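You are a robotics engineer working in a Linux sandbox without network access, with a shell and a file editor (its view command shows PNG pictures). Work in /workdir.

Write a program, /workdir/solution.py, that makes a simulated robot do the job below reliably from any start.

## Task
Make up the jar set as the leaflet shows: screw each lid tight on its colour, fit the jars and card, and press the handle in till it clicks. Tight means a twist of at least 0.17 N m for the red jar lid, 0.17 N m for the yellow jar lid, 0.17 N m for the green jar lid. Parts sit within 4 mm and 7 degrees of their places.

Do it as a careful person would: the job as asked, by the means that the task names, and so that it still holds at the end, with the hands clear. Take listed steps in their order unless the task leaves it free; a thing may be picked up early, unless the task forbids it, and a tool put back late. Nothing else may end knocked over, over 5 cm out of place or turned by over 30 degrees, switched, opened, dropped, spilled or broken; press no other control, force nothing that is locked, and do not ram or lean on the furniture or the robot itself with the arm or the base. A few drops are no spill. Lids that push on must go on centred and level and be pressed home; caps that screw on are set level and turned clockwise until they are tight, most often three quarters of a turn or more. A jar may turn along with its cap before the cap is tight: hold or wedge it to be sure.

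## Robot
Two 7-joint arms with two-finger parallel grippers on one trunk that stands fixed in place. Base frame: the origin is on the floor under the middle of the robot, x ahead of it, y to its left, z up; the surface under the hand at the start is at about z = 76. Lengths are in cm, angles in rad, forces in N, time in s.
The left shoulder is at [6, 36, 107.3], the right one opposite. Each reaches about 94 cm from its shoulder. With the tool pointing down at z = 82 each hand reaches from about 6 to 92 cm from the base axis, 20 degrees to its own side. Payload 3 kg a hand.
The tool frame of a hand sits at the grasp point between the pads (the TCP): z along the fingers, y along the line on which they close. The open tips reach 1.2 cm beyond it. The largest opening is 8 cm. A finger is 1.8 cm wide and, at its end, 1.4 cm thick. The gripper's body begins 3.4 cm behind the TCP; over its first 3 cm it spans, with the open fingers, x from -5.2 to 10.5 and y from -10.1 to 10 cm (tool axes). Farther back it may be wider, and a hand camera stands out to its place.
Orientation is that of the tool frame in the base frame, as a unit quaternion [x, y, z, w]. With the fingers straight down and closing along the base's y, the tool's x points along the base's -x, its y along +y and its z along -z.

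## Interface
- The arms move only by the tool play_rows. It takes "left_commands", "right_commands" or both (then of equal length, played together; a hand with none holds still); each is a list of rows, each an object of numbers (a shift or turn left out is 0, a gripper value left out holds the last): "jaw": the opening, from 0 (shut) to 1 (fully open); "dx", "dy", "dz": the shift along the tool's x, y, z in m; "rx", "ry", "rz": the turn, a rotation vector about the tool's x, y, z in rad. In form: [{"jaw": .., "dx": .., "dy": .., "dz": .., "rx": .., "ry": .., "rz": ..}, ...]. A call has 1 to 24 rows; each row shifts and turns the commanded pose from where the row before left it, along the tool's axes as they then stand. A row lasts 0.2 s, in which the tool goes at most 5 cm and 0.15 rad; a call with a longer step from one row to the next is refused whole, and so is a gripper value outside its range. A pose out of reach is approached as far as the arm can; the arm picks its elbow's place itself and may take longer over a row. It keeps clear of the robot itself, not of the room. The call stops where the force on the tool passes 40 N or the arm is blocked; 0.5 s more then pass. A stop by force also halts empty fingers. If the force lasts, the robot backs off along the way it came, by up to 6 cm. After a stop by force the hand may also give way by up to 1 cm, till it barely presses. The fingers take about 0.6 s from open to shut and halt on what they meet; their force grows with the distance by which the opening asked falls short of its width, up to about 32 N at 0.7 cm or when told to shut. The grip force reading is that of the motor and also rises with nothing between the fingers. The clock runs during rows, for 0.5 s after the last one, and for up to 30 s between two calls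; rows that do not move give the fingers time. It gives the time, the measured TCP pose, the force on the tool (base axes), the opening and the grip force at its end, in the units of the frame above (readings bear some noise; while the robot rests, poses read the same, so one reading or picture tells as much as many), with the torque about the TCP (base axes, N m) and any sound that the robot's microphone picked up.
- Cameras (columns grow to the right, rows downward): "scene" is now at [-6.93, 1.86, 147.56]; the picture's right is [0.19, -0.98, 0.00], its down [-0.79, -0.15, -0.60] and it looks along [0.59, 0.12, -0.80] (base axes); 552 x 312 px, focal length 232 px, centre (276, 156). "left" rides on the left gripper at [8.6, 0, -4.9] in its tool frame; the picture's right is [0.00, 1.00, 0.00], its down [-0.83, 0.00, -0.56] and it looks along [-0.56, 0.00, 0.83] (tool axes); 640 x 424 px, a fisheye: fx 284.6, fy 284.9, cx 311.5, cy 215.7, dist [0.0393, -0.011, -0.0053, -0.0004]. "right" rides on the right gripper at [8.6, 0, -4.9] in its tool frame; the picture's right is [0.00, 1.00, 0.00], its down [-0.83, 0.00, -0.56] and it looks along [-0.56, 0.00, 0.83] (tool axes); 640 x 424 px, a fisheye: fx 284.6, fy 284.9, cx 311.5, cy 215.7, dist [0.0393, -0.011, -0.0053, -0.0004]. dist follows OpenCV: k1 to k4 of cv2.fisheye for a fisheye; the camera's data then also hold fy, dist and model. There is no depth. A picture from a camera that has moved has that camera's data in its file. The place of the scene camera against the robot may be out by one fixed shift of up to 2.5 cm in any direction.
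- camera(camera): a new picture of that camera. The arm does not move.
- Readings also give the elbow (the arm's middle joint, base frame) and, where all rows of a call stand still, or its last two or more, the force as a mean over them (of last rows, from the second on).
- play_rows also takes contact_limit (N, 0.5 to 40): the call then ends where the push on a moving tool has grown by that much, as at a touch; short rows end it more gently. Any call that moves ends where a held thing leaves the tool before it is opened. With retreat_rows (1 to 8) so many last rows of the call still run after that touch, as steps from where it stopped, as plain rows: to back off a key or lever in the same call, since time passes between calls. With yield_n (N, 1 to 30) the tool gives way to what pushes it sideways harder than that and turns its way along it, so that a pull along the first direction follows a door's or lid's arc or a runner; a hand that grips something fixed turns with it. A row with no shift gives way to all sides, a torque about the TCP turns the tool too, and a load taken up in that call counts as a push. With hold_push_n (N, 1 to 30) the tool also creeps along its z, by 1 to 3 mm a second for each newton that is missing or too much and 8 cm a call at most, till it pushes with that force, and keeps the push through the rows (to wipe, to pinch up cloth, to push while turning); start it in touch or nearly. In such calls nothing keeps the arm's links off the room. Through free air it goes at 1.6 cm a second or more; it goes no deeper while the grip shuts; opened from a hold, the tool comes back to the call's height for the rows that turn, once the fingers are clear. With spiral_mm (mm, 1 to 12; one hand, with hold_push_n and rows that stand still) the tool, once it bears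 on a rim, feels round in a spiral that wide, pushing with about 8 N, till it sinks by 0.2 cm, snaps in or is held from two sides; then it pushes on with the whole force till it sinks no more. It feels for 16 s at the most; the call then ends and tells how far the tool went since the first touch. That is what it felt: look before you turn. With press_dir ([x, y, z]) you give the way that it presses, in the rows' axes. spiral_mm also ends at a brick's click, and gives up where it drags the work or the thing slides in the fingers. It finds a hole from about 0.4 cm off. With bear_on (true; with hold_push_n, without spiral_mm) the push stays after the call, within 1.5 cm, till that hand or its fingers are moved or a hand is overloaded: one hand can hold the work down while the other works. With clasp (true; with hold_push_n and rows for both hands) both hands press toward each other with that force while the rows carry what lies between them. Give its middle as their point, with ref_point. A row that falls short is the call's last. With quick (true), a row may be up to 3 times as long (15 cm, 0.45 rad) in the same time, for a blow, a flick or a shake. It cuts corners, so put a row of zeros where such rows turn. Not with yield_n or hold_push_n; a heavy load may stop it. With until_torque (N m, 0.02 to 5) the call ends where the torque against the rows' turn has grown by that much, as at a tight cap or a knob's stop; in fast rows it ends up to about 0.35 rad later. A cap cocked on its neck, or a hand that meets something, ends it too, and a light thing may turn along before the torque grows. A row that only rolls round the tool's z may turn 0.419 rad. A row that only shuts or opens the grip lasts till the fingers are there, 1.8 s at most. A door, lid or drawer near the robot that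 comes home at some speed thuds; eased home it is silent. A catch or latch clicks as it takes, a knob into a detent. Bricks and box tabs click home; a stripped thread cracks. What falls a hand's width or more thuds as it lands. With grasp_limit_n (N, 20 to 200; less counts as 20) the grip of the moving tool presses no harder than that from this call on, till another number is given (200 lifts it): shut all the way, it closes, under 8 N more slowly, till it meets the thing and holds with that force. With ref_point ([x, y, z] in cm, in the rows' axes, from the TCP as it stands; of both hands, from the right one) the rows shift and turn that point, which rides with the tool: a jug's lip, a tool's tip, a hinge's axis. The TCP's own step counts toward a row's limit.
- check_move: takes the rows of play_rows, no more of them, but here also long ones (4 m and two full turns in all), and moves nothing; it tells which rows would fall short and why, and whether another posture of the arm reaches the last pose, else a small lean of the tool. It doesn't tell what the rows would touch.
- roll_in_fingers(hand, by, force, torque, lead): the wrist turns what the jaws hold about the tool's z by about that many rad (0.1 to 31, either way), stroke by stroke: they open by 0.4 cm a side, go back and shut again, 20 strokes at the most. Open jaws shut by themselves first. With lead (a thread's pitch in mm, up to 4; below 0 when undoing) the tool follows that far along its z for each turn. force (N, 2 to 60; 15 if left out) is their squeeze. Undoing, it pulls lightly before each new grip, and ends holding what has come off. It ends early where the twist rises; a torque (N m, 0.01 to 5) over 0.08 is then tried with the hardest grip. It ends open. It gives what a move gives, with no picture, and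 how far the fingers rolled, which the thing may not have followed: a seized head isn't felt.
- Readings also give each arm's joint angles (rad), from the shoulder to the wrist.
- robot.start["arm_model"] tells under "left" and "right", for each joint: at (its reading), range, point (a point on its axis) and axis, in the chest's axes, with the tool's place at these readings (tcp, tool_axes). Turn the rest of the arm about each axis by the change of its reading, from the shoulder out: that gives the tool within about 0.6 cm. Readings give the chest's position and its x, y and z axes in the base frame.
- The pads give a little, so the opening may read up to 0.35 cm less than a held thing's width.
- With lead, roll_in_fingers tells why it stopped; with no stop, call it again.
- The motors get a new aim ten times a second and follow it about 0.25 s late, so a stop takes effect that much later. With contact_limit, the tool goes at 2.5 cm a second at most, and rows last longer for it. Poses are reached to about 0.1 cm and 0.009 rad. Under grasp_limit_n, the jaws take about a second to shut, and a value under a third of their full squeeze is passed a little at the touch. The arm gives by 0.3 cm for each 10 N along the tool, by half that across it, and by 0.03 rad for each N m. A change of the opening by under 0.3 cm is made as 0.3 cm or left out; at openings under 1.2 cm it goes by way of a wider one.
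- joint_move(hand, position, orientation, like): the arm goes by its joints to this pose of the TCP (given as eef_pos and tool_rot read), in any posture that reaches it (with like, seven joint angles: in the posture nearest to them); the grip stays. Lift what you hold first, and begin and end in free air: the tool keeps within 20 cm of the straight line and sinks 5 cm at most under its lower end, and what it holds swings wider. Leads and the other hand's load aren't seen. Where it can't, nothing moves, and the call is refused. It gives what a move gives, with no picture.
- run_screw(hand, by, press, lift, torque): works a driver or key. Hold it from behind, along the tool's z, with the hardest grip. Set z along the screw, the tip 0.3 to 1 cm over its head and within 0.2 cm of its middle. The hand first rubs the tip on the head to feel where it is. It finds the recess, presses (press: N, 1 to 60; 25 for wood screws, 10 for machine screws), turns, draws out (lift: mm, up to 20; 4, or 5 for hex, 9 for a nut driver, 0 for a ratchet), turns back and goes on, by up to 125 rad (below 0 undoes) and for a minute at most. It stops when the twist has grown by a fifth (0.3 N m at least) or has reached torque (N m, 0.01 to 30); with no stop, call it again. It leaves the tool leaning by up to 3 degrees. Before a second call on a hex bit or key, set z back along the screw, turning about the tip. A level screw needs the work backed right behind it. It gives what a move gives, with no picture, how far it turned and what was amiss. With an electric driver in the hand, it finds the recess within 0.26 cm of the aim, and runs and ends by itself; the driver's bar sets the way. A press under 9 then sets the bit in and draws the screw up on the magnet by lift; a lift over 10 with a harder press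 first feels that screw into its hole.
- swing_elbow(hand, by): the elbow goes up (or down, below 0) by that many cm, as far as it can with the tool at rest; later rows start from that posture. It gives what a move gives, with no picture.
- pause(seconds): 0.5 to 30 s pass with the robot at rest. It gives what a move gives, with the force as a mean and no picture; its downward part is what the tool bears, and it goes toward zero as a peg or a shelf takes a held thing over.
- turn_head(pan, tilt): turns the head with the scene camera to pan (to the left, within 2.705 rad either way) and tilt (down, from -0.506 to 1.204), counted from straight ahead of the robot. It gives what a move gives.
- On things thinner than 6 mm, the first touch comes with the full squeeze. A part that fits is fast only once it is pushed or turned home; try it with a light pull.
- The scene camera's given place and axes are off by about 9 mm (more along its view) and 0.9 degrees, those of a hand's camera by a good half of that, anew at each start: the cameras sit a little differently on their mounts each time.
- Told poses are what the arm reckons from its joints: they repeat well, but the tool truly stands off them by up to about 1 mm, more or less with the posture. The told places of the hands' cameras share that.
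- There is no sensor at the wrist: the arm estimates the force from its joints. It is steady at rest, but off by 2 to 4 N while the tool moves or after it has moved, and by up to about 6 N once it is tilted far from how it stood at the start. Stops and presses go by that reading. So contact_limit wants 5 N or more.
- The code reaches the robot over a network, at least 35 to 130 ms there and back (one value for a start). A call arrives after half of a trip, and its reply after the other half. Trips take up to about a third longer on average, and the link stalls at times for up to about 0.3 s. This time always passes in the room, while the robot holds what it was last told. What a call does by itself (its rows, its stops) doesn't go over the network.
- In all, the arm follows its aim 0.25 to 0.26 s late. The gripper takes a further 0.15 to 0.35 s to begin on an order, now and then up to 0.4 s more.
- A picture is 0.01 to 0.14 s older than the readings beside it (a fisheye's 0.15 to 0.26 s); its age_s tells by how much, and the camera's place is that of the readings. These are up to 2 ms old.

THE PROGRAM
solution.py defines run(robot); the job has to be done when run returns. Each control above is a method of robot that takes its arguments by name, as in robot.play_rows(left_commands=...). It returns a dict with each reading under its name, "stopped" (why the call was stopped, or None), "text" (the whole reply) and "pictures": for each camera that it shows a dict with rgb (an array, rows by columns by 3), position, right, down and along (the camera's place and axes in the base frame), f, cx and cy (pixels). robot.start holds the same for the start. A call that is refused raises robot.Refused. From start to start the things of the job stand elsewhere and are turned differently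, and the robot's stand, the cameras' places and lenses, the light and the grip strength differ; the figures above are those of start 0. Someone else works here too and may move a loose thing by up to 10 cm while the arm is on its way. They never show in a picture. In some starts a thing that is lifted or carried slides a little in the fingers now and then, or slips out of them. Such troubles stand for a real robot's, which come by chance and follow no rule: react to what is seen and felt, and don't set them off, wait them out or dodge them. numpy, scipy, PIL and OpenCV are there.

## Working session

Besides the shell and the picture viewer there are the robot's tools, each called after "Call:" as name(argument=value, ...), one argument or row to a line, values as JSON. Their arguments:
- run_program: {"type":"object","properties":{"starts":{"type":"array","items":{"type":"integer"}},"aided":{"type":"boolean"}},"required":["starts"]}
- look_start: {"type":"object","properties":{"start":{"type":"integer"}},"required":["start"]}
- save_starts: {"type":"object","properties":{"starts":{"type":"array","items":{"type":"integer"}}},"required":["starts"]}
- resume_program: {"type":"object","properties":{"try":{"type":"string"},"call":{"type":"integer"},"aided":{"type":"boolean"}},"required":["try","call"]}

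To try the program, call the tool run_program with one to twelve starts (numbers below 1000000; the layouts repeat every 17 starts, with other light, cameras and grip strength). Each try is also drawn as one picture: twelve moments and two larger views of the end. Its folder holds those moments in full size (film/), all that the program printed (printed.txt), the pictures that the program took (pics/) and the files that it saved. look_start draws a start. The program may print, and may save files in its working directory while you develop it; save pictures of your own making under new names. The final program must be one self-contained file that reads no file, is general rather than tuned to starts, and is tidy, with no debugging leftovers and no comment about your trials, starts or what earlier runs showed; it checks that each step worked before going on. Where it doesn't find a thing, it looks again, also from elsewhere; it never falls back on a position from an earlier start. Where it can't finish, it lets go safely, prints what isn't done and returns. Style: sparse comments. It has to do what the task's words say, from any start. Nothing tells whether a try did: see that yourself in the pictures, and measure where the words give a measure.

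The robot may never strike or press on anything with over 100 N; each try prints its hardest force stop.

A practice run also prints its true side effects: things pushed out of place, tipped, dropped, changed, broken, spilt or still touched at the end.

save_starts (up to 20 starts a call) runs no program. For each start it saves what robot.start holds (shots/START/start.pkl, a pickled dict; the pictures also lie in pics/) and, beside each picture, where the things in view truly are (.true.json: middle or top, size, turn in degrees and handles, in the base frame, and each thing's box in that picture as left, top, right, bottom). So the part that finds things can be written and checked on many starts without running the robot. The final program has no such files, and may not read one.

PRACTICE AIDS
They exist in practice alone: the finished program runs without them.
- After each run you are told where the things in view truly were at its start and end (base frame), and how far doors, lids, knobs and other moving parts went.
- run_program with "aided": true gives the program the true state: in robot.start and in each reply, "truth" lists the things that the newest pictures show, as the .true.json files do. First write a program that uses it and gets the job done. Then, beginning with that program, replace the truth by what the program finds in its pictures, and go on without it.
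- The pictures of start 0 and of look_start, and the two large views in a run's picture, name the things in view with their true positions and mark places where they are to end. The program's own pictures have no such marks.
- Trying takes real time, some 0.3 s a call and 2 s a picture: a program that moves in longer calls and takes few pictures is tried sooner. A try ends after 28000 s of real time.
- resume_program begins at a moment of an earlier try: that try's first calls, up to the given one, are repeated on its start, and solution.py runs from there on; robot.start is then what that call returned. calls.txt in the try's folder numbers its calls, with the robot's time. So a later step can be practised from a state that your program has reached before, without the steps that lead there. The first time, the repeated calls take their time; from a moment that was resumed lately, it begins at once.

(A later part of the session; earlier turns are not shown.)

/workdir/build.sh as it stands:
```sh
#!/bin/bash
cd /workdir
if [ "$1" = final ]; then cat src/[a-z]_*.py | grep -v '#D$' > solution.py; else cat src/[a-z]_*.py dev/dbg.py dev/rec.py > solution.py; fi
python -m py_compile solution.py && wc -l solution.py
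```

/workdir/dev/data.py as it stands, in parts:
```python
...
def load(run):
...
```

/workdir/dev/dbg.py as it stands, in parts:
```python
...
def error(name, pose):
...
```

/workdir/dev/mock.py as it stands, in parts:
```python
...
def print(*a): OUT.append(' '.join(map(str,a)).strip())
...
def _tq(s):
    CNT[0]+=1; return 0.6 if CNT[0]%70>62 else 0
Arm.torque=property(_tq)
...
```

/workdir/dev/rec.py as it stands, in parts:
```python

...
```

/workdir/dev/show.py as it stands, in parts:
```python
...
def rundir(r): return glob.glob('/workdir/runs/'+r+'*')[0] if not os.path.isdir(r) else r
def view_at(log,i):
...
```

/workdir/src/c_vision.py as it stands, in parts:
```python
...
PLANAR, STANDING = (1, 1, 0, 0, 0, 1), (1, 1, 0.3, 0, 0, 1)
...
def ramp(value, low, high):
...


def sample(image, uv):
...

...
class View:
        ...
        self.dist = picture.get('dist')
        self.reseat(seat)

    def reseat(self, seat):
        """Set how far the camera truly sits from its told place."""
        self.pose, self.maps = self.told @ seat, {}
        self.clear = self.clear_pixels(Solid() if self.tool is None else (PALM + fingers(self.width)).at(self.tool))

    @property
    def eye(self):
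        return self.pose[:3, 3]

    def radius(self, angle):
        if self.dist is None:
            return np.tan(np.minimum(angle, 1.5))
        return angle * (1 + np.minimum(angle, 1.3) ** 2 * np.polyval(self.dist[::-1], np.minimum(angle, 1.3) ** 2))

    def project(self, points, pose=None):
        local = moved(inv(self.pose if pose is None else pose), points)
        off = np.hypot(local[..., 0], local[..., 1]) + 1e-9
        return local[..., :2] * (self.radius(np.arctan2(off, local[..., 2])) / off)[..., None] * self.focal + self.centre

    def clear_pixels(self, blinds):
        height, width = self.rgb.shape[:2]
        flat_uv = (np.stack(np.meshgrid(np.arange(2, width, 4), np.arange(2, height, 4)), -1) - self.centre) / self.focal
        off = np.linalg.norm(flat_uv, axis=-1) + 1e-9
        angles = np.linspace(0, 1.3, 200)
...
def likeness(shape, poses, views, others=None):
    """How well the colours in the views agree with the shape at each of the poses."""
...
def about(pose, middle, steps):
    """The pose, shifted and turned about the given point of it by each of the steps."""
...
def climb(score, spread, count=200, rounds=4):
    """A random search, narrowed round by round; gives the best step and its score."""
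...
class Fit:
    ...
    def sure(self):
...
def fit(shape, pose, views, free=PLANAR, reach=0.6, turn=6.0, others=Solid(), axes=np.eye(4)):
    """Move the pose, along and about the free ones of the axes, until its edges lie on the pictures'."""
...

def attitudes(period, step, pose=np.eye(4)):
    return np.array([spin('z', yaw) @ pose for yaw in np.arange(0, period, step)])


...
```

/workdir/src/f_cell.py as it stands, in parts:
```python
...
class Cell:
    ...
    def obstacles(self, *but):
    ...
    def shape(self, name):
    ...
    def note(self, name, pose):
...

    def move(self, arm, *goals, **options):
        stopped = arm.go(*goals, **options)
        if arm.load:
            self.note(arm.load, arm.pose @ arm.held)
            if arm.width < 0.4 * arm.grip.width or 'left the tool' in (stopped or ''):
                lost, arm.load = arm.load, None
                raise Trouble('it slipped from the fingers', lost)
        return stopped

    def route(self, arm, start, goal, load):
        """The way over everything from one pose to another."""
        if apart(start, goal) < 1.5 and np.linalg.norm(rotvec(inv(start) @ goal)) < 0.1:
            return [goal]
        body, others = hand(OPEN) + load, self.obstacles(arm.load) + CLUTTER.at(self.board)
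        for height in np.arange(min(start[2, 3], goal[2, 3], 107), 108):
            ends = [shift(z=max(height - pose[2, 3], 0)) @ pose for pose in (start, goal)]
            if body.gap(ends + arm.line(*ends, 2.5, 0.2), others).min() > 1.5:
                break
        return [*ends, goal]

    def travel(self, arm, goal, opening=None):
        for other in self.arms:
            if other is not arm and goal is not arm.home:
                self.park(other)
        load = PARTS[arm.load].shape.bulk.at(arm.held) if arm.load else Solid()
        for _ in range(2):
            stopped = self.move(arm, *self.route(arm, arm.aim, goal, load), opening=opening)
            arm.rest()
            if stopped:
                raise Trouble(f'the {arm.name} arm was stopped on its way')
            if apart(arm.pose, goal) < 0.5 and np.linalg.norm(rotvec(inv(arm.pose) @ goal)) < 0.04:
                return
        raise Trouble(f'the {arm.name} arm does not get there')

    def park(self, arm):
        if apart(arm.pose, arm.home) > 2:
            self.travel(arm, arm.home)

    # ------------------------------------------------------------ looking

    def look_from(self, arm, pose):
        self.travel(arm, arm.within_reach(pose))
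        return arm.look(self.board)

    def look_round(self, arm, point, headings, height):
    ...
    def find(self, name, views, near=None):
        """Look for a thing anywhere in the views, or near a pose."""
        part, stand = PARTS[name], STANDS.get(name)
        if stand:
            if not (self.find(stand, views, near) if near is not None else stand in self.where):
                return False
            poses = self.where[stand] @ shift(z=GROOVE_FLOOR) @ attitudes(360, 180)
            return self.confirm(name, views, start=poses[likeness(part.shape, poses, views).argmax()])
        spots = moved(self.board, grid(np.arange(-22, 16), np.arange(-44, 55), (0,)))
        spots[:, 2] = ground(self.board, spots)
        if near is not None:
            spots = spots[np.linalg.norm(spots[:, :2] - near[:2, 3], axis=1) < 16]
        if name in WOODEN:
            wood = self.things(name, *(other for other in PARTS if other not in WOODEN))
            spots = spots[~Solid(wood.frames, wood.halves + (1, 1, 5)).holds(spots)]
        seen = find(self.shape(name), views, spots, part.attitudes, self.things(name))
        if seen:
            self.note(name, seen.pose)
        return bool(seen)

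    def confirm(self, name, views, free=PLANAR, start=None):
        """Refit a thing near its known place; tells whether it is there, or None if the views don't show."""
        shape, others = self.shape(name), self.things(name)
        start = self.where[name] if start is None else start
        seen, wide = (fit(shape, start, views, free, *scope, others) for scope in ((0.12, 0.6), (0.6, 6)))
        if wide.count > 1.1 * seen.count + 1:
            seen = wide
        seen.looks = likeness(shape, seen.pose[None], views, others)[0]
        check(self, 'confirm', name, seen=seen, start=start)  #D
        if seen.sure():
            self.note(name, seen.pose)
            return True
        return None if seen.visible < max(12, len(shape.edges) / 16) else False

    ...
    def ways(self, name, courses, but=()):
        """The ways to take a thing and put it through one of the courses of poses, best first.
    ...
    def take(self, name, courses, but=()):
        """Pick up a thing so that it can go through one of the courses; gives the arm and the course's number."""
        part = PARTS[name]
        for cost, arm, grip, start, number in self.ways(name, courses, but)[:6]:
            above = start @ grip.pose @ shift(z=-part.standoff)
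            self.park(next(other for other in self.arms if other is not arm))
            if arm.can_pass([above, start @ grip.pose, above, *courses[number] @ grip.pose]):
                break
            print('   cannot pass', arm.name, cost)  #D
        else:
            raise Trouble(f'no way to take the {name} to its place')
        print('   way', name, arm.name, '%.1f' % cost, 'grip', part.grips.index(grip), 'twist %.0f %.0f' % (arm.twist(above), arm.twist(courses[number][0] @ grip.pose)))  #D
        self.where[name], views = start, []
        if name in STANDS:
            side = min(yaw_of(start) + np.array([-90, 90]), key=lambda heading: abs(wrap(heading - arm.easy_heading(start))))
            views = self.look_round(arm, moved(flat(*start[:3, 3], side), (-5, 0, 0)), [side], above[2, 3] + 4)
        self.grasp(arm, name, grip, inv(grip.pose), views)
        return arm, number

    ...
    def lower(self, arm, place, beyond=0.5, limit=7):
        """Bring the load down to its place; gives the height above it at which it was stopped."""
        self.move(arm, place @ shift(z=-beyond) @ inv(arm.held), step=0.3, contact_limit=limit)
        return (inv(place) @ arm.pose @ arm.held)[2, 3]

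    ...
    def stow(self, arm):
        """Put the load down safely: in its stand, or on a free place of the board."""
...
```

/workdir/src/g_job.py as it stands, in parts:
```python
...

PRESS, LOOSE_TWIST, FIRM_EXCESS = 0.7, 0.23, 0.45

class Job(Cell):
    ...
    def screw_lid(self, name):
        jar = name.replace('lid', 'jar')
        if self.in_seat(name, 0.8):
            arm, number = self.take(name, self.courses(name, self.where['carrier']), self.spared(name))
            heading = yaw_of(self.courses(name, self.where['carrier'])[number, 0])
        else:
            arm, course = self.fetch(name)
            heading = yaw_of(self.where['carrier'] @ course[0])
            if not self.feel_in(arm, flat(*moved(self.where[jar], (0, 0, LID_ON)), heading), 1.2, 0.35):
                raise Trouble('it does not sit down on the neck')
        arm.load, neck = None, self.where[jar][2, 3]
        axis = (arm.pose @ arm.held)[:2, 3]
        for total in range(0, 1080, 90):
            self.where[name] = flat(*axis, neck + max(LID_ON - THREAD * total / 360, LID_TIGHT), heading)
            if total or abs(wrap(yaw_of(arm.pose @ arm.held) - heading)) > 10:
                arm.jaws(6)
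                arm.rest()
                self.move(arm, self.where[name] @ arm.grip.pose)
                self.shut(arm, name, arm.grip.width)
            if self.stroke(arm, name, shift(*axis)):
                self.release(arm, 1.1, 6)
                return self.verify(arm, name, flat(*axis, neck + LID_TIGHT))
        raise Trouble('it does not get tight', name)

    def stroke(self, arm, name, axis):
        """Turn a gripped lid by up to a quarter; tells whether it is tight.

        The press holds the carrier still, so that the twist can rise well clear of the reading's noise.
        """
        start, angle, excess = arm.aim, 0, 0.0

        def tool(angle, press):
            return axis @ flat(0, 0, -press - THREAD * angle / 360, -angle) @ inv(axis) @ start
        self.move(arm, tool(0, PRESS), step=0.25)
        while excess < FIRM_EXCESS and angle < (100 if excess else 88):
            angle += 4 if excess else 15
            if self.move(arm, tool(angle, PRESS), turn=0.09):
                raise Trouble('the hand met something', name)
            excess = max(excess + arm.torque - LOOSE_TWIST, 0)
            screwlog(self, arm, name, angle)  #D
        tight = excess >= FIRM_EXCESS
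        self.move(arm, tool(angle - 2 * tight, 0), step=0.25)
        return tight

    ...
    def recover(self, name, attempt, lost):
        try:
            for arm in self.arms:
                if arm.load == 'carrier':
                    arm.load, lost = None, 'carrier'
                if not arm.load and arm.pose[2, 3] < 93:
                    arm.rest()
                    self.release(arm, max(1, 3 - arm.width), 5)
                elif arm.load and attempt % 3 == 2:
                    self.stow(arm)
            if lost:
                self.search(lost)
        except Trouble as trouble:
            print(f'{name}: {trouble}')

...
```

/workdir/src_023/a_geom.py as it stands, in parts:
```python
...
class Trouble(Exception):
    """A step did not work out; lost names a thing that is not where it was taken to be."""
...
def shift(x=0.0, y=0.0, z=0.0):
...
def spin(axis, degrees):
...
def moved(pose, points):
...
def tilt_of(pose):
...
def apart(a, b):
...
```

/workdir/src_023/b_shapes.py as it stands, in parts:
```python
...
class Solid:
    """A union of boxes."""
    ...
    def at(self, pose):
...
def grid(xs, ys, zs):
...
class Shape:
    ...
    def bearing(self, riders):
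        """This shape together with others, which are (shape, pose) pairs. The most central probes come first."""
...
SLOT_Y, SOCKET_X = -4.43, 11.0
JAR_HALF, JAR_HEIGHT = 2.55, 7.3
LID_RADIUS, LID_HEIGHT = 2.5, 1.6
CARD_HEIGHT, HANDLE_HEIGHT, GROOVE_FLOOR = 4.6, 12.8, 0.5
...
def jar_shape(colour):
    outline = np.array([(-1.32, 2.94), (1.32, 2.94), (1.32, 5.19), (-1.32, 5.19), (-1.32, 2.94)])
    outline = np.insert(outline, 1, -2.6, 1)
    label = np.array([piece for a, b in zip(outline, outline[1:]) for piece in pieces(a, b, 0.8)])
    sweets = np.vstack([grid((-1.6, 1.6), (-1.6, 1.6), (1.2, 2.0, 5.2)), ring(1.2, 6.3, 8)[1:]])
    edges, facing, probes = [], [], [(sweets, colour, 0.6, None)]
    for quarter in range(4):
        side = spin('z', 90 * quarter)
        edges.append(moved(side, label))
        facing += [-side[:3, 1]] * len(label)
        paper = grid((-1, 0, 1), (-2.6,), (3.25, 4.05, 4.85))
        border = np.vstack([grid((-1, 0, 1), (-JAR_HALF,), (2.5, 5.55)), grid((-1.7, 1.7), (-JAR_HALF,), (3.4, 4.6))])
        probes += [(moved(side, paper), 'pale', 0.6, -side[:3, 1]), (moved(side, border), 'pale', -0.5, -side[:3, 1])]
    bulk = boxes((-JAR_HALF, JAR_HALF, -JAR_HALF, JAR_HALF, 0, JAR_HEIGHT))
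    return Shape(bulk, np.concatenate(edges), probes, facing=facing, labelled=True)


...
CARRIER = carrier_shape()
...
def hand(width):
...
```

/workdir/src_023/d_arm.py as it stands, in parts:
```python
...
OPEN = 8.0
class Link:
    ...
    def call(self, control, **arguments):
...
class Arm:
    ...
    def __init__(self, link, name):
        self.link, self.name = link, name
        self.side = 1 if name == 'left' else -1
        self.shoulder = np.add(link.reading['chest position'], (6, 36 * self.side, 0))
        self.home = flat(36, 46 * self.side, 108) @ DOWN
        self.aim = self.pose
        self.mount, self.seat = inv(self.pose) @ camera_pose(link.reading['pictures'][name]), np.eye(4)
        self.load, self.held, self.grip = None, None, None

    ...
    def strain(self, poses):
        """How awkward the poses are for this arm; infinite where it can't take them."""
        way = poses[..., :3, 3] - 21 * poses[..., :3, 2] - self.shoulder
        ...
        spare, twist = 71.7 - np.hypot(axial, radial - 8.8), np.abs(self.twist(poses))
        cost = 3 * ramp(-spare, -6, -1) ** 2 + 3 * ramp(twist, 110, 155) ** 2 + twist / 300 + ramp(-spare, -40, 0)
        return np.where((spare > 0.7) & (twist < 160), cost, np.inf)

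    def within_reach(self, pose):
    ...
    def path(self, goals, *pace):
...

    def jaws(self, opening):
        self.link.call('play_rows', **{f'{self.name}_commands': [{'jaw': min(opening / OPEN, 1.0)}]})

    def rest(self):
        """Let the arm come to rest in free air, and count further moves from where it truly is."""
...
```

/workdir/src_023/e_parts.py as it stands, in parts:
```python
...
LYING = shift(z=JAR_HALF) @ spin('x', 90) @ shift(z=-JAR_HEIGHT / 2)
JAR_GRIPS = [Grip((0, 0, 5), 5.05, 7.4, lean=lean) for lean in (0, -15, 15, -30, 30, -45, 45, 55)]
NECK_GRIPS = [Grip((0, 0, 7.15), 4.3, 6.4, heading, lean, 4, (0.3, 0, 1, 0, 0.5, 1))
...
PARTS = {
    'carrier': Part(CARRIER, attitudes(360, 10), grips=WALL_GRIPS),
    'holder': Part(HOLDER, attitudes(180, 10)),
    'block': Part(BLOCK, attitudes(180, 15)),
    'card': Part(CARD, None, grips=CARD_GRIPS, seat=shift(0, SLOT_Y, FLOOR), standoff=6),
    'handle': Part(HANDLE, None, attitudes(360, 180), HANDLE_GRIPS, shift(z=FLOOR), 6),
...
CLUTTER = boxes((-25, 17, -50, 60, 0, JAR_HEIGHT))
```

```bash
cd /workdir; python - <<'EOF'
def sub(f,a,b):
    s=open(f).read(); assert s.count(a)==1,(f,a,s.count(a)); open(f,'w').write(s.replace(a,b))
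B,V,A,C,J='src/b_shapes.py','src/c_vision.py','src/d_arm.py','src/f_cell.py','src/g_job.py'
sub(V,"""def attitudes(period, step, pose=np.eye(4)):""",'''def wrong_way_up(jar, views):
    """A jar's outline fits it either way up, but its labels have their large word just above the middle."""
    total = 0.0
    for view, side in itertools.product(views, jar @ attitudes(360, 90)):
        lines = moved(side, grid(np.linspace(-0.9, 0.9, 15), (-2.6,), (LABEL_MIDDLE - 0.22, LABEL_MIDDLE + 0.22)))
        way, uv = view.eye - lines.mean(0), view.project(lines)
        if -side[:3, 1] @ way > 0.3 * np.linalg.norm(way) and sample(view.clear, uv).min() > 0.99:
            gap, word = sample(view.rgb, uv).reshape(-1, 2, 3).mean((0, 2))
            total += (word - gap) / (word + gap) * np.linalg.norm(uv[1] - uv[0])
    return total > 0


def attitudes(period, step, pose=np.eye(4)):''')
sub(B,"JAR_HALF, JAR_HEIGHT = 2.55, 7.3\n","JAR_HALF, JAR_HEIGHT, LABEL_MIDDLE = 2.55, 7.3, 4.065\n")
sub(B,"    outline = np.array([(-1.32, 2.94), (1.32, 2.94), (1.32, 5.19), (-1.32, 5.19), (-1.32, 2.94)])\n",
      "    outline = np.array([(-1, -1), (1, -1), (1, 1), (-1, 1), (-1, -1)]) * (1.32, 1.125) + (0, LABEL_MIDDLE)\n")
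sub(C,"""        if seen:
            self.note(name, seen.pose)
        return bool(seen)
""","""        if seen:
            self.note(name, seen.pose @ FLIP if self.misread(name, seen.pose, views) else seen.pose)
        return bool(seen)

    def misread(self, name, pose, views):
        return name.endswith('jar') and tilt_of(pose) > 45 and wrong_way_up(pose, views)
""")
sub(C,"""        seen, wide = (fit(shape, start, views, free, *scope, others) for scope in ((0.12, 0.6), (0.6, 6)))
        if wide.count > 1.1 * seen.count + 1:
            seen = wide
""","""        seen, starts = fit(shape, start, views, free, 0.12, 0.6, others), [start]
        if name == 'carrier':
            step, _ = climb(lambda steps: likeness(shape, about(start, shape.middle, steps), views), (0.7, 0.7, 0, 0, 0, 0.12))
            starts.append(about(start, shape.middle, step))
        wide = max((fit(shape, pose, views, free, 0.6, 6, others) for pose in starts), key=lambda fit: fit.count)
        if wide.count > 1.1 * seen.count + 1:
            seen = wide
""")
sub(C,"        if seen.sure():\n            self.note(name, seen.pose)\n            return True\n        return None if","        if seen.sure() and not self.misread(name, seen.pose, views):\n            self.note(name, seen.pose)\n            return True\n        return None if")
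sub('src/e_parts.py',"JAR_GRIPS = [","FLIP = shift(z=LABEL_MIDDLE) @ spin('x', 180) @ shift(z=-LABEL_MIDDLE)\nJAR_GRIPS = [")
sub(C,"""    def park(self, arm):
        if apart(arm.pose, arm.home) > 2:
            self.travel(arm, arm.home)
""","""    def park(self, arm):
        if apart(arm.pose, arm.home) > 2:
            self.move(arm, *self.route(arm, arm.aim, arm.home))
            arm.rest()
        if arm.wound:
            print('   unwind', arm.name, arm.joints)  #D
            arm.unwind()
        if apart(arm.pose, arm.home) > 2:
            raise Trouble(f'the {arm.name} arm does not get out of the way')
""")
sub(C,"    def route(self, arm, start, goal, load):","    def route(self, arm, start, goal):")
sub(C,"        body, others = hand(OPEN) + load, self.obstacles(arm.load) + CLUTTER.at(self.board)\n",
"        body = hand(OPEN) + (PARTS[arm.load].shape.bulk.at(arm.held) if arm.load else Solid())\n        others = self.obstacles(arm.load) + CLUTTER.at(self.board)\n")
sub(C,"""        for other in self.arms:
            if other is not arm and goal is not arm.home:
                self.park(other)
        load = PARTS[arm.load].shape.bulk.at(arm.held) if arm.load else Solid()
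        for _ in range(2):
            stopped = self.move(arm, *self.route(arm, arm.aim, goal, load), opening=opening)
""","""        self.park(self.other(arm))
        for _ in range(2):
            stopped = self.move(arm, *self.route(arm, arm.aim, goal), opening=opening)
""")
sub(C,"    def move(self, arm, *goals, **options):","    def other(self, arm):\n        return self.arms[arm is self.arms[0]]\n\n    def move(self, arm, *goals, **options):")
sub(C,"""        part = PARTS[name]
        for cost, arm, grip, start, number in self.ways(name, courses, but)[:6]:
            above = start @ grip.pose @ shift(z=-part.standoff)
            self.park(next(other for other in self.arms if other is not arm))
""","""        ways = self.ways(name, courses, but)
        for cost, arm, grip, start, number in ways[:4] + [way for way in ways[4:] if way[1] is not ways[0][1]][:3]:
            above = start @ grip.pose @ shift(z=-PARTS[name].standoff)
            self.park(self.other(arm))
            if arm.wound:
                self.park(arm)
""")
sub(C,"step=0.3, contact_limit=limit)","step=0.2, contact_limit=limit)")
sub(A,"""        self.aim = self.pose
        self.mount,""","""        self.aim, self.plain = self.pose, self.joints
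        self.mount,""")
sub(A,"""    @property
    def torque(self):""",'''    @property
    def joints(self):
        return list(self.link.reading[f'{self.name}_joint angles'])

    @property
    def wound(self):
        """Whether the arm has drifted into a twisted posture."""
        return abs(self.joints[2]) > 1.5 or abs(self.joints[4]) > 1.7 or self.joints[5] < 0

    @property
    def torque(self):''')
sub(A,"""        cost = 3 * ramp(-spare, -6, -1) ** 2 + 3 * ramp(twist, 110, 155) ** 2 + twist / 300 + ramp(-spare, -40, 0)
        return np.where((spare > 0.7) & (twist < 160), cost, np.inf)
""","""        out = np.linalg.norm(way[..., :2], axis=-1)
        span = np.hypot(out - 8.8, way[..., 2])
        forearm = np.arcsin(np.minimum((span ** 2 + 476) / (78.6 * span), 1)) + np.arctan2(way[..., 2], out - 8.8) - 0.21
        bend = forearm - np.arctan2(np.sum(way[..., :2] * poses[..., :2, 2], -1) / out, -poses[..., 2, 2])
        cost = 3 * ramp(-spare, -6, -1) ** 2 + 3 * ramp(twist, 110, 155) ** 2 + twist / 300 + ramp(-spare, -40, 0)
        cost += 2 * ramp(-bend, -0.4, -0.15)
        return np.where((spare > 0.7) & (twist < 160) & (span > 20) & (bend > 0.15), cost, np.inf)
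""")
sub(A,"""    def jaws(self, opening):""","""    def unwind(self):
        self.link.call('joint_move', hand=self.name, position=self.home[:3, 3].tolist(),
                       orientation=Rotation.from_matrix(self.home[:3, :3]).as_quat().tolist(), like=self.plain)
        self.rest()

    def jaws(self, opening):""")
sub(J,"PRESS, LOOSE_TWIST, FIRM_EXCESS = 0.7, 0.23, 0.45","PRESS, TWIST_NOISE, FIRM_EXCESS = 0.7, 0.18, 0.5")
sub(J,"        axis = (arm.pose @ arm.held)[:2, 3]\n","        axis, twists = (arm.pose @ arm.held)[:2, 3], [0.05] * 8\n")
sub(J,"self.stroke(arm, name, shift(*axis)):","self.stroke(arm, name, shift(*axis), twists):")
sub(J,"    def stroke(self, arm, name, axis):","    def stroke(self, arm, name, axis, twists):")
sub(J,"""        The press holds the carrier still, so that the twist can rise well clear of the reading's noise.
""","""        The press holds the carrier still, so that the twist can rise well clear of the reading's noise.
        What it exceeds the usual reading by, beyond that noise, is summed over the last steps.
""")
sub(J,"        start, angle, excess = arm.aim, 0, 0.0\n","        start, angle, rise, excess = arm.aim, 0, 0.0, 0.0\n")
sub(J,"            angle += 4 if excess else 15\n","            angle += 2.5 if excess else 7 if rise > 0.1 else 11\n")
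sub(J,"            excess = max(excess + arm.torque - LOOSE_TWIST, 0)\n","            rise = arm.torque - np.median(twists)\n            excess = max(excess + rise - TWIST_NOISE, 0)\n            twists.append(arm.torque)\n")
sub(J,"""                elif arm.load and attempt % 3 == 2:
                    self.stow(arm)
""","""                if arm.wound:
                    self.park(arm)
                if arm.load and attempt % 3 == 2:
                    self.stow(arm)
""")
EOF
sed -i 's/CNT\[0\]%70>62/CNT[0]%140>128/' dev/mock.py; ./build.sh; python dev/mock.py 2>&1 | cut -c1-400 | sed -E 's/ -?[0-9]+ -?[0-9]+;/;/g; s/([0-9]\.[0-9])[0-9e-]+/\1/g'
python - <<'EOF'
import sys; sys.path.insert(0,'/workdir/dev')
from show import *
for r,calls in (('024_start107',(35,41,51)),('023_start5',(36,54,60)),('022_start5',(36,43))):
    log=load(rundir(r))
    for i in calls:
        while log[i][0]!='camera': i+=1
        v=view_at(log,i)
        for n in v.notes:
            if n[1]=='red jar': print(r,i,n[0],wrong_way_up(n[3],[v]),wrong_way_up(n[3]@FLIP,[v]))
log=load(rundir('024_start106')); T={}
for i,(n,kw,o) in enumerate(log[:424]):
    for t in o.get('truth') or []: T[t['name']]=t
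v=view_at(log,423); x=v.notes[0]; shape=CARRIER.bearing([(PARTS[k].shape,p) for k,p in x[7].items()]); start=x[2]
oth=sum((PARTS[k].shape.bulk.at(p) for k,p in x[4].items() if k!='carrier' and k not in x[7]),Solid())
for _ in range(4):
    t0=time.time(); step,_=climb(lambda steps: likeness(shape, about(start, shape.middle, steps), [v]), (0.7, 0.7, 0, 0, 0, 0.12)); p=about(start,shape.middle,step)
    f=fit(shape,p,[v],PLANAR,.6,6,oth); print(error('carrier',p,T),error('carrier',f.pose,T),f.count,f.share,time.time()-t0)
EOF
```

```text
1576 solution.py
Traceback (most recent call last):
  File "/workdir/dev/mock.py", line 56, in <module>
    f.expect=expect; OUT.clear(); j.work()
                                  ~~~~~~^^
  File "/workdir/src/g_job.py", line 276, in work
    if not self.persist(step, name):
           ~~~~~~~~~~~~^^^^^^^^^^^^
  File "/workdir/src/g_job.py", line 246, in persist
    step(name)
    ~~~~^^^^^^
  File "/workdir/src/g_job.py", line 145, in fit_jar
    arm, course = self.fetch(name)
                  ~~~~~~~~~~^^^^^^
  File "/workdir/src/g_job.py", line 116, in fetch
    arm, number = self.take(name, self.courses(name, self.where['carrier']), self.spared(name))
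                  ~~~~~~~~~^^^^^^^^^^^^^^^^^^^^^^^^^^^^^^^^^^^^^^^^^^^^^^^^^^^^^^^^^^^^^^^^^^^^
  File "/workdir/src/f_cell.py", line 271, in take
    print('   way', name, arm.name, '%.1f' % cost, 'grip', part.grips.index(grip), 'twist %.0f %.0f' % (arm.twist(above), arm.twist(courses[number][0] @ grip.pose)))  #D
                                                           ^^^^
NameError: name 'part' is not defined. Did you mean: 'Part'?
024_start107 35 confirm True False
024_start107 41 load True False
024_start107 51 confirm True False
023_start5 36 confirm False True
023_start5 54 confirm False True
023_start5 61 load False True
022_start5 36 confirm False True
022_start5 44 load False True
[ 0.22  0.21 -0.   -2.46  0.  ] [-0.   -0.01 -0.    0.16  0.  ] 83 0.8645833333333334 0.0452733039855957
[ 0.21  0.22 -0.   -2.55  0.  ] [-0.   -0.01 -0.    0.16  0.  ] 83 0.8645833333333334 0.03264474868774414
[ 0.23  0.21 -0.   -2.53  0.  ] [-0.   -0.01 -0.    0.16  0.  ] 83 0.8645833333333334 0.032076120376586914
[ 0.18  0.22 -0.   -2.41  0.  ] [-0.   -0.01 -0.    0.16  0.  ] 83 0.8645833333333334 0.03216361999511719
```

```bash
cd /workdir; sed -i "s/'grip', part.grips.index(grip)/'grip', PARTS[name].grips.index(grip)/" src/f_cell.py; ./build.sh; python dev/mock.py 2>&1 | sed -E 's/ -?[0-9]+ -?[0-9]+;/;/g; s/([0-9]\.[0-9])[0-9e-]+/\1/g' | cut -c1-330
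```

```text
1576 solution.py
0 1s 274 calls red jar L 0.8 g0; yellow jar L 0.8 g0; green jar L 1.2 g0; red lid L 1.1 g0; yellow lid L 1.4 g0; green lid L 0.9 g0; card L 1.4 g0; handle R 0.9 g0 -59 3
1 1s 300 calls red jar L 1.1 g0; yellow jar L 1.1 g0; green jar L 2.5 g13; red lid L 1.2 g0; yellow lid L 1.3 g0; drag 0.0 L [ 3. -4.] 25.0; green lid R 2.7 g0; drag 0.0 L [-3. -8.] 24.9; card R 2.0 g12; handle R 1.7 g0 -57 -30
2 1s 274 calls red jar L 1.1 g0; yellow jar L 1.1 g0; green jar L 2.2 g19; red lid L 1.1 g0; yellow lid L 1.7 g0; green lid L 1.2 g0; card R 1.2 g12; handle R 2.6 g1 -58 12
3 10s 56 calls red jar L 0.7 g0; yellow jar L 0.9 g0; green jar L 0.8 g18; red lid: no place for the carrier suits the red lid; red lid: no place for the carrier suits the red lid; red lid: no place for the carrier suits the red lid; red lid: no place for the carrier suits the red lid; red lid: no place for the carrier suits the
4 1s 276 calls red jar L 0.9 g0; yellow jar L 1.0 g0; green jar L 1.1 g0; red lid L 0.9 g0; yellow lid L 0.9 g0; green lid L 1.1 g0; card R 1.6 g12; handle L 3.7 g2 -90 -23
5 1s 315 calls red jar L 1.5 g5; red jar L 0.9 g0; yellow jar L 1.3 g0; green jar L 1.4 g0; red lid L 1.2 g0; yellow lid L 1.3 g0; green lid L 1.3 g0; drag 0.0 L [-3.  0.] 0.0; card R 2.5 g16; drag -6.5 L [ 0. -4.] 0.0; handle R 2.7 g1 -63 -91
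6 37s 188 calls red jar L 0.8 g0; yellow jar L 0.8 g0; green jar L 0.9 g0; red lid L 1.0 g0; yellow lid: no place for the carrier suits the yellow lid; yellow lid: no place for the carrier suits the yellow lid; yellow lid: no place for the carrier suits the yellow lid; yellow lid: no place for the carrier suits the yellow lid; y
7 2s 293 calls red jar L 0.9 g0; yellow jar R 1.5 g0; green jar L 1.1 g0; red lid R 1.2 g0; yellow lid R 0.9 g0; green lid L 1.0 g0; drag 0.0 L [ 0. -0.] -50.0; card L 2.6 g0; handle R 0.9 g0 -56 -50
8 1s 274 calls red jar L 1.1 g0; yellow jar L 1.5 g0; green jar L 2.9 g0; red lid L 1.5 g0; yellow lid L 1.2 g0; green lid R 2.0 g0; card R 0.9 g12; handle R 3.4 g1 -53 16
9 1s 274 calls red jar L 1.2 g0; yellow jar L 1.1 g0; green jar L 2.6 g19; red lid L 1.2 g0; yellow lid L 1.6 g0; green lid R 2.3 g0; card R 1.0 g12; handle R 4.3 g1 -55 15
10 1s 283 calls red jar L 1.2 g0; yellow jar R 1.7 g0; green jar L 1.5 g0; red lid L 1.7 g0; yellow lid R 2.0 g0; green lid L 2.1 g0; card R 3.0 g12; handle R 1.1 g0 -60 -82
11 1s 286 calls red jar L 0.9 g0; yellow jar L 1.1 g0; green jar L 1.0 g0; red lid L 0.9 g0; yellow lid L 0.9 g0; drag -7.1 L [-3.  0.] 0.0; green lid L 1.6 g0; card L 4.0 g8; handle R 2.7 g1 -61 -23
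12 1s 279 calls red jar L 0.8 g0; yellow jar L 1.0 g0; green jar R 1.3 g0; red lid L 1.0 g0; yellow lid L 0.8 g0; green lid L 1.0 g0; card R 0.9 g12; handle R 1.0 g0 -53 8
13 1s 278 calls red jar L 1.6 g1; yellow jar L 1.0 g0; green jar R 1.3 g0; red lid L 1.3 g0; yellow lid L 1.3 g0; green lid L 1.0 g0; card R 1.1 g12; handle R 1.1 g0 -55 9
14 9s 4 calls red jar: no place for the carrier suits the red jar; red jar: no place for the carrier suits the red jar; red jar: no place for the carrier suits the red jar; red jar: no place for the carrier suits the red jar; red jar: no place for the carrier suits the red jar; red jar: no place for the carrier suits the red jar
```

```bash
cd /workdir; python - <<'EOF'
f='src/d_arm.py'; s=open(f).read()
s=s.replace("cost += 2 * ramp(-bend, -0.4, -0.15)\n","cost += 8 * ramp(-bend, -0.35, 0.35) ** 1.5\n").replace("(bend > 0.15)","(bend > -0.35)")
open(f,'w').write(s)
EOF
./build.sh; python dev/mock.py 2>&1 | sed -E 's/ -?[0-9]+ -?[0-9]+;/;/g; s/([0-9]\.[0-9])[0-9e-]+/\1/g' | cut -c1-300
```

```text
1576 solution.py
0 1s 278 calls red jar L 0.8 g0; yellow jar L 0.8 g0; green jar L 0.9 g0; red lid R 1.3 g0; yellow lid L 1.0 g0; green lid L 0.9 g0; card L 0.6 g0; handle R 0.9 g0 -59 3
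1 3s 286 calls red jar L 1.1 g0; yellow jar L 1.1 g0; green jar L 2.1 g11; red lid L 1.2 g0; yellow lid L 1.3 g0; green lid L 2.1 g0; drag 0.0 L [  0. -12.] 49.9; card R 2.0 g12; handle R 1.7 g0 -57 -30
2 1s 274 calls red jar L 1.1 g0; yellow jar L 1.1 g0; green jar L 2.2 g19; red lid L 1.1 g0; yellow lid L 1.6 g0; green lid L 1.2 g0; card R 1.2 g12; handle R 2.6 g1 -58 12
3 1s 274 calls red jar L 0.7 g0; yellow jar L 0.6 g0; green jar L 0.5 g18; red lid L 1.2 g0; yellow lid L 0.8 g0; green lid L 0.7 g0; card L 2.1 g0; handle L 1.0 g0 94 58
4 1s 276 calls red jar L 0.9 g0; yellow jar L 1.0 g0; green jar L 1.1 g0; red lid L 0.9 g0; yellow lid L 0.9 g0; green lid L 1.1 g0; card R 1.6 g12; handle L 3.7 g2 -90 -23
5 1s 315 calls red jar L 1.4 g5; red jar L 0.8 g0; yellow jar L 1.3 g0; green jar L 1.4 g0; red lid L 1.2 g0; yellow lid L 1.3 g0; green lid L 1.3 g0; drag 0.0 L [-3.  0.] 0.0; card R 2.5 g16; drag -6.5 L [ 0. -4.] 0.0; handle R 2.7 g1 -63 -91
6 1s 272 calls red jar L 0.6 g0; yellow jar L 0.8 g0; green jar L 0.9 g0; red lid L 1.0 g0; yellow lid L 0.8 g0; green lid L 2.2 g0; card L 1.0 g0; handle L 1.4 g0 93 63
7 2s 293 calls red jar L 0.9 g0; yellow jar R 1.5 g0; green jar L 1.1 g0; red lid R 1.2 g0; yellow lid R 0.9 g0; green lid L 1.0 g0; drag 0.0 L [ 0. -0.] -50.0; card L 2.6 g0; handle R 0.9 g0 -56 -50
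8 1s 274 calls red jar L 1.1 g0; yellow jar L 1.5 g0; green jar L 2.9 g0; red lid L 1.5 g0; yellow lid L 1.2 g0; green lid R 2.0 g0; card R 0.9 g12; handle R 3.4 g1 -53 16
9 1s 274 calls red jar L 1.2 g0; yellow jar L 1.1 g0; green jar L 3.4 g19; red lid L 1.2 g0; yellow lid L 1.6 g0; green lid R 2.3 g0; card R 1.0 g12; handle R 4.3 g1 -55 15
10 1s 283 calls red jar L 1.2 g0; yellow jar R 1.7 g0; green jar L 1.5 g0; red lid L 1.9 g0; yellow lid R 2.0 g0; green lid L 2.1 g0; card R 3.0 g12; handle R 1.1 g0 -60 -82
11 1s 286 calls red jar L 0.9 g0; yellow jar L 1.1 g0; green jar L 1.0 g0; red lid L 0.9 g0; yellow lid L 0.9 g0; drag -7.1 L [-3.  0.] 0.0; green lid L 1.6 g0; card L 4.0 g8; handle R 2.7 g1 -61 -23
12 1s 274 calls red jar L 0.8 g0; yellow jar L 1.0 g0; green jar L 1.0 g0; red lid L 0.7 g0; yellow lid L 0.8 g0; green lid L 1.1 g0; card R 0.9 g12; handle R 1.0 g0 -53 8
13 1s 278 calls red jar L 1.2 g1; yellow jar L 1.0 g0; green jar R 1.3 g0; red lid L 1.3 g0; yellow lid L 0.9 g0; green lid L 1.3 g0; card R 1.1 g12; handle R 1.1 g0 -55 9
14 1s 287 calls drag -3.2 L [ 9. 20.] 0.0; red jar L 0.6 g0; yellow jar L 0.8 g0; green jar L 1.2 g0; red lid L 0.5 g0; yellow lid L 0.5 g0; green lid L 0.6 g0; card L 2.3 g0; handle L 1.9 g0 -92 -49
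```

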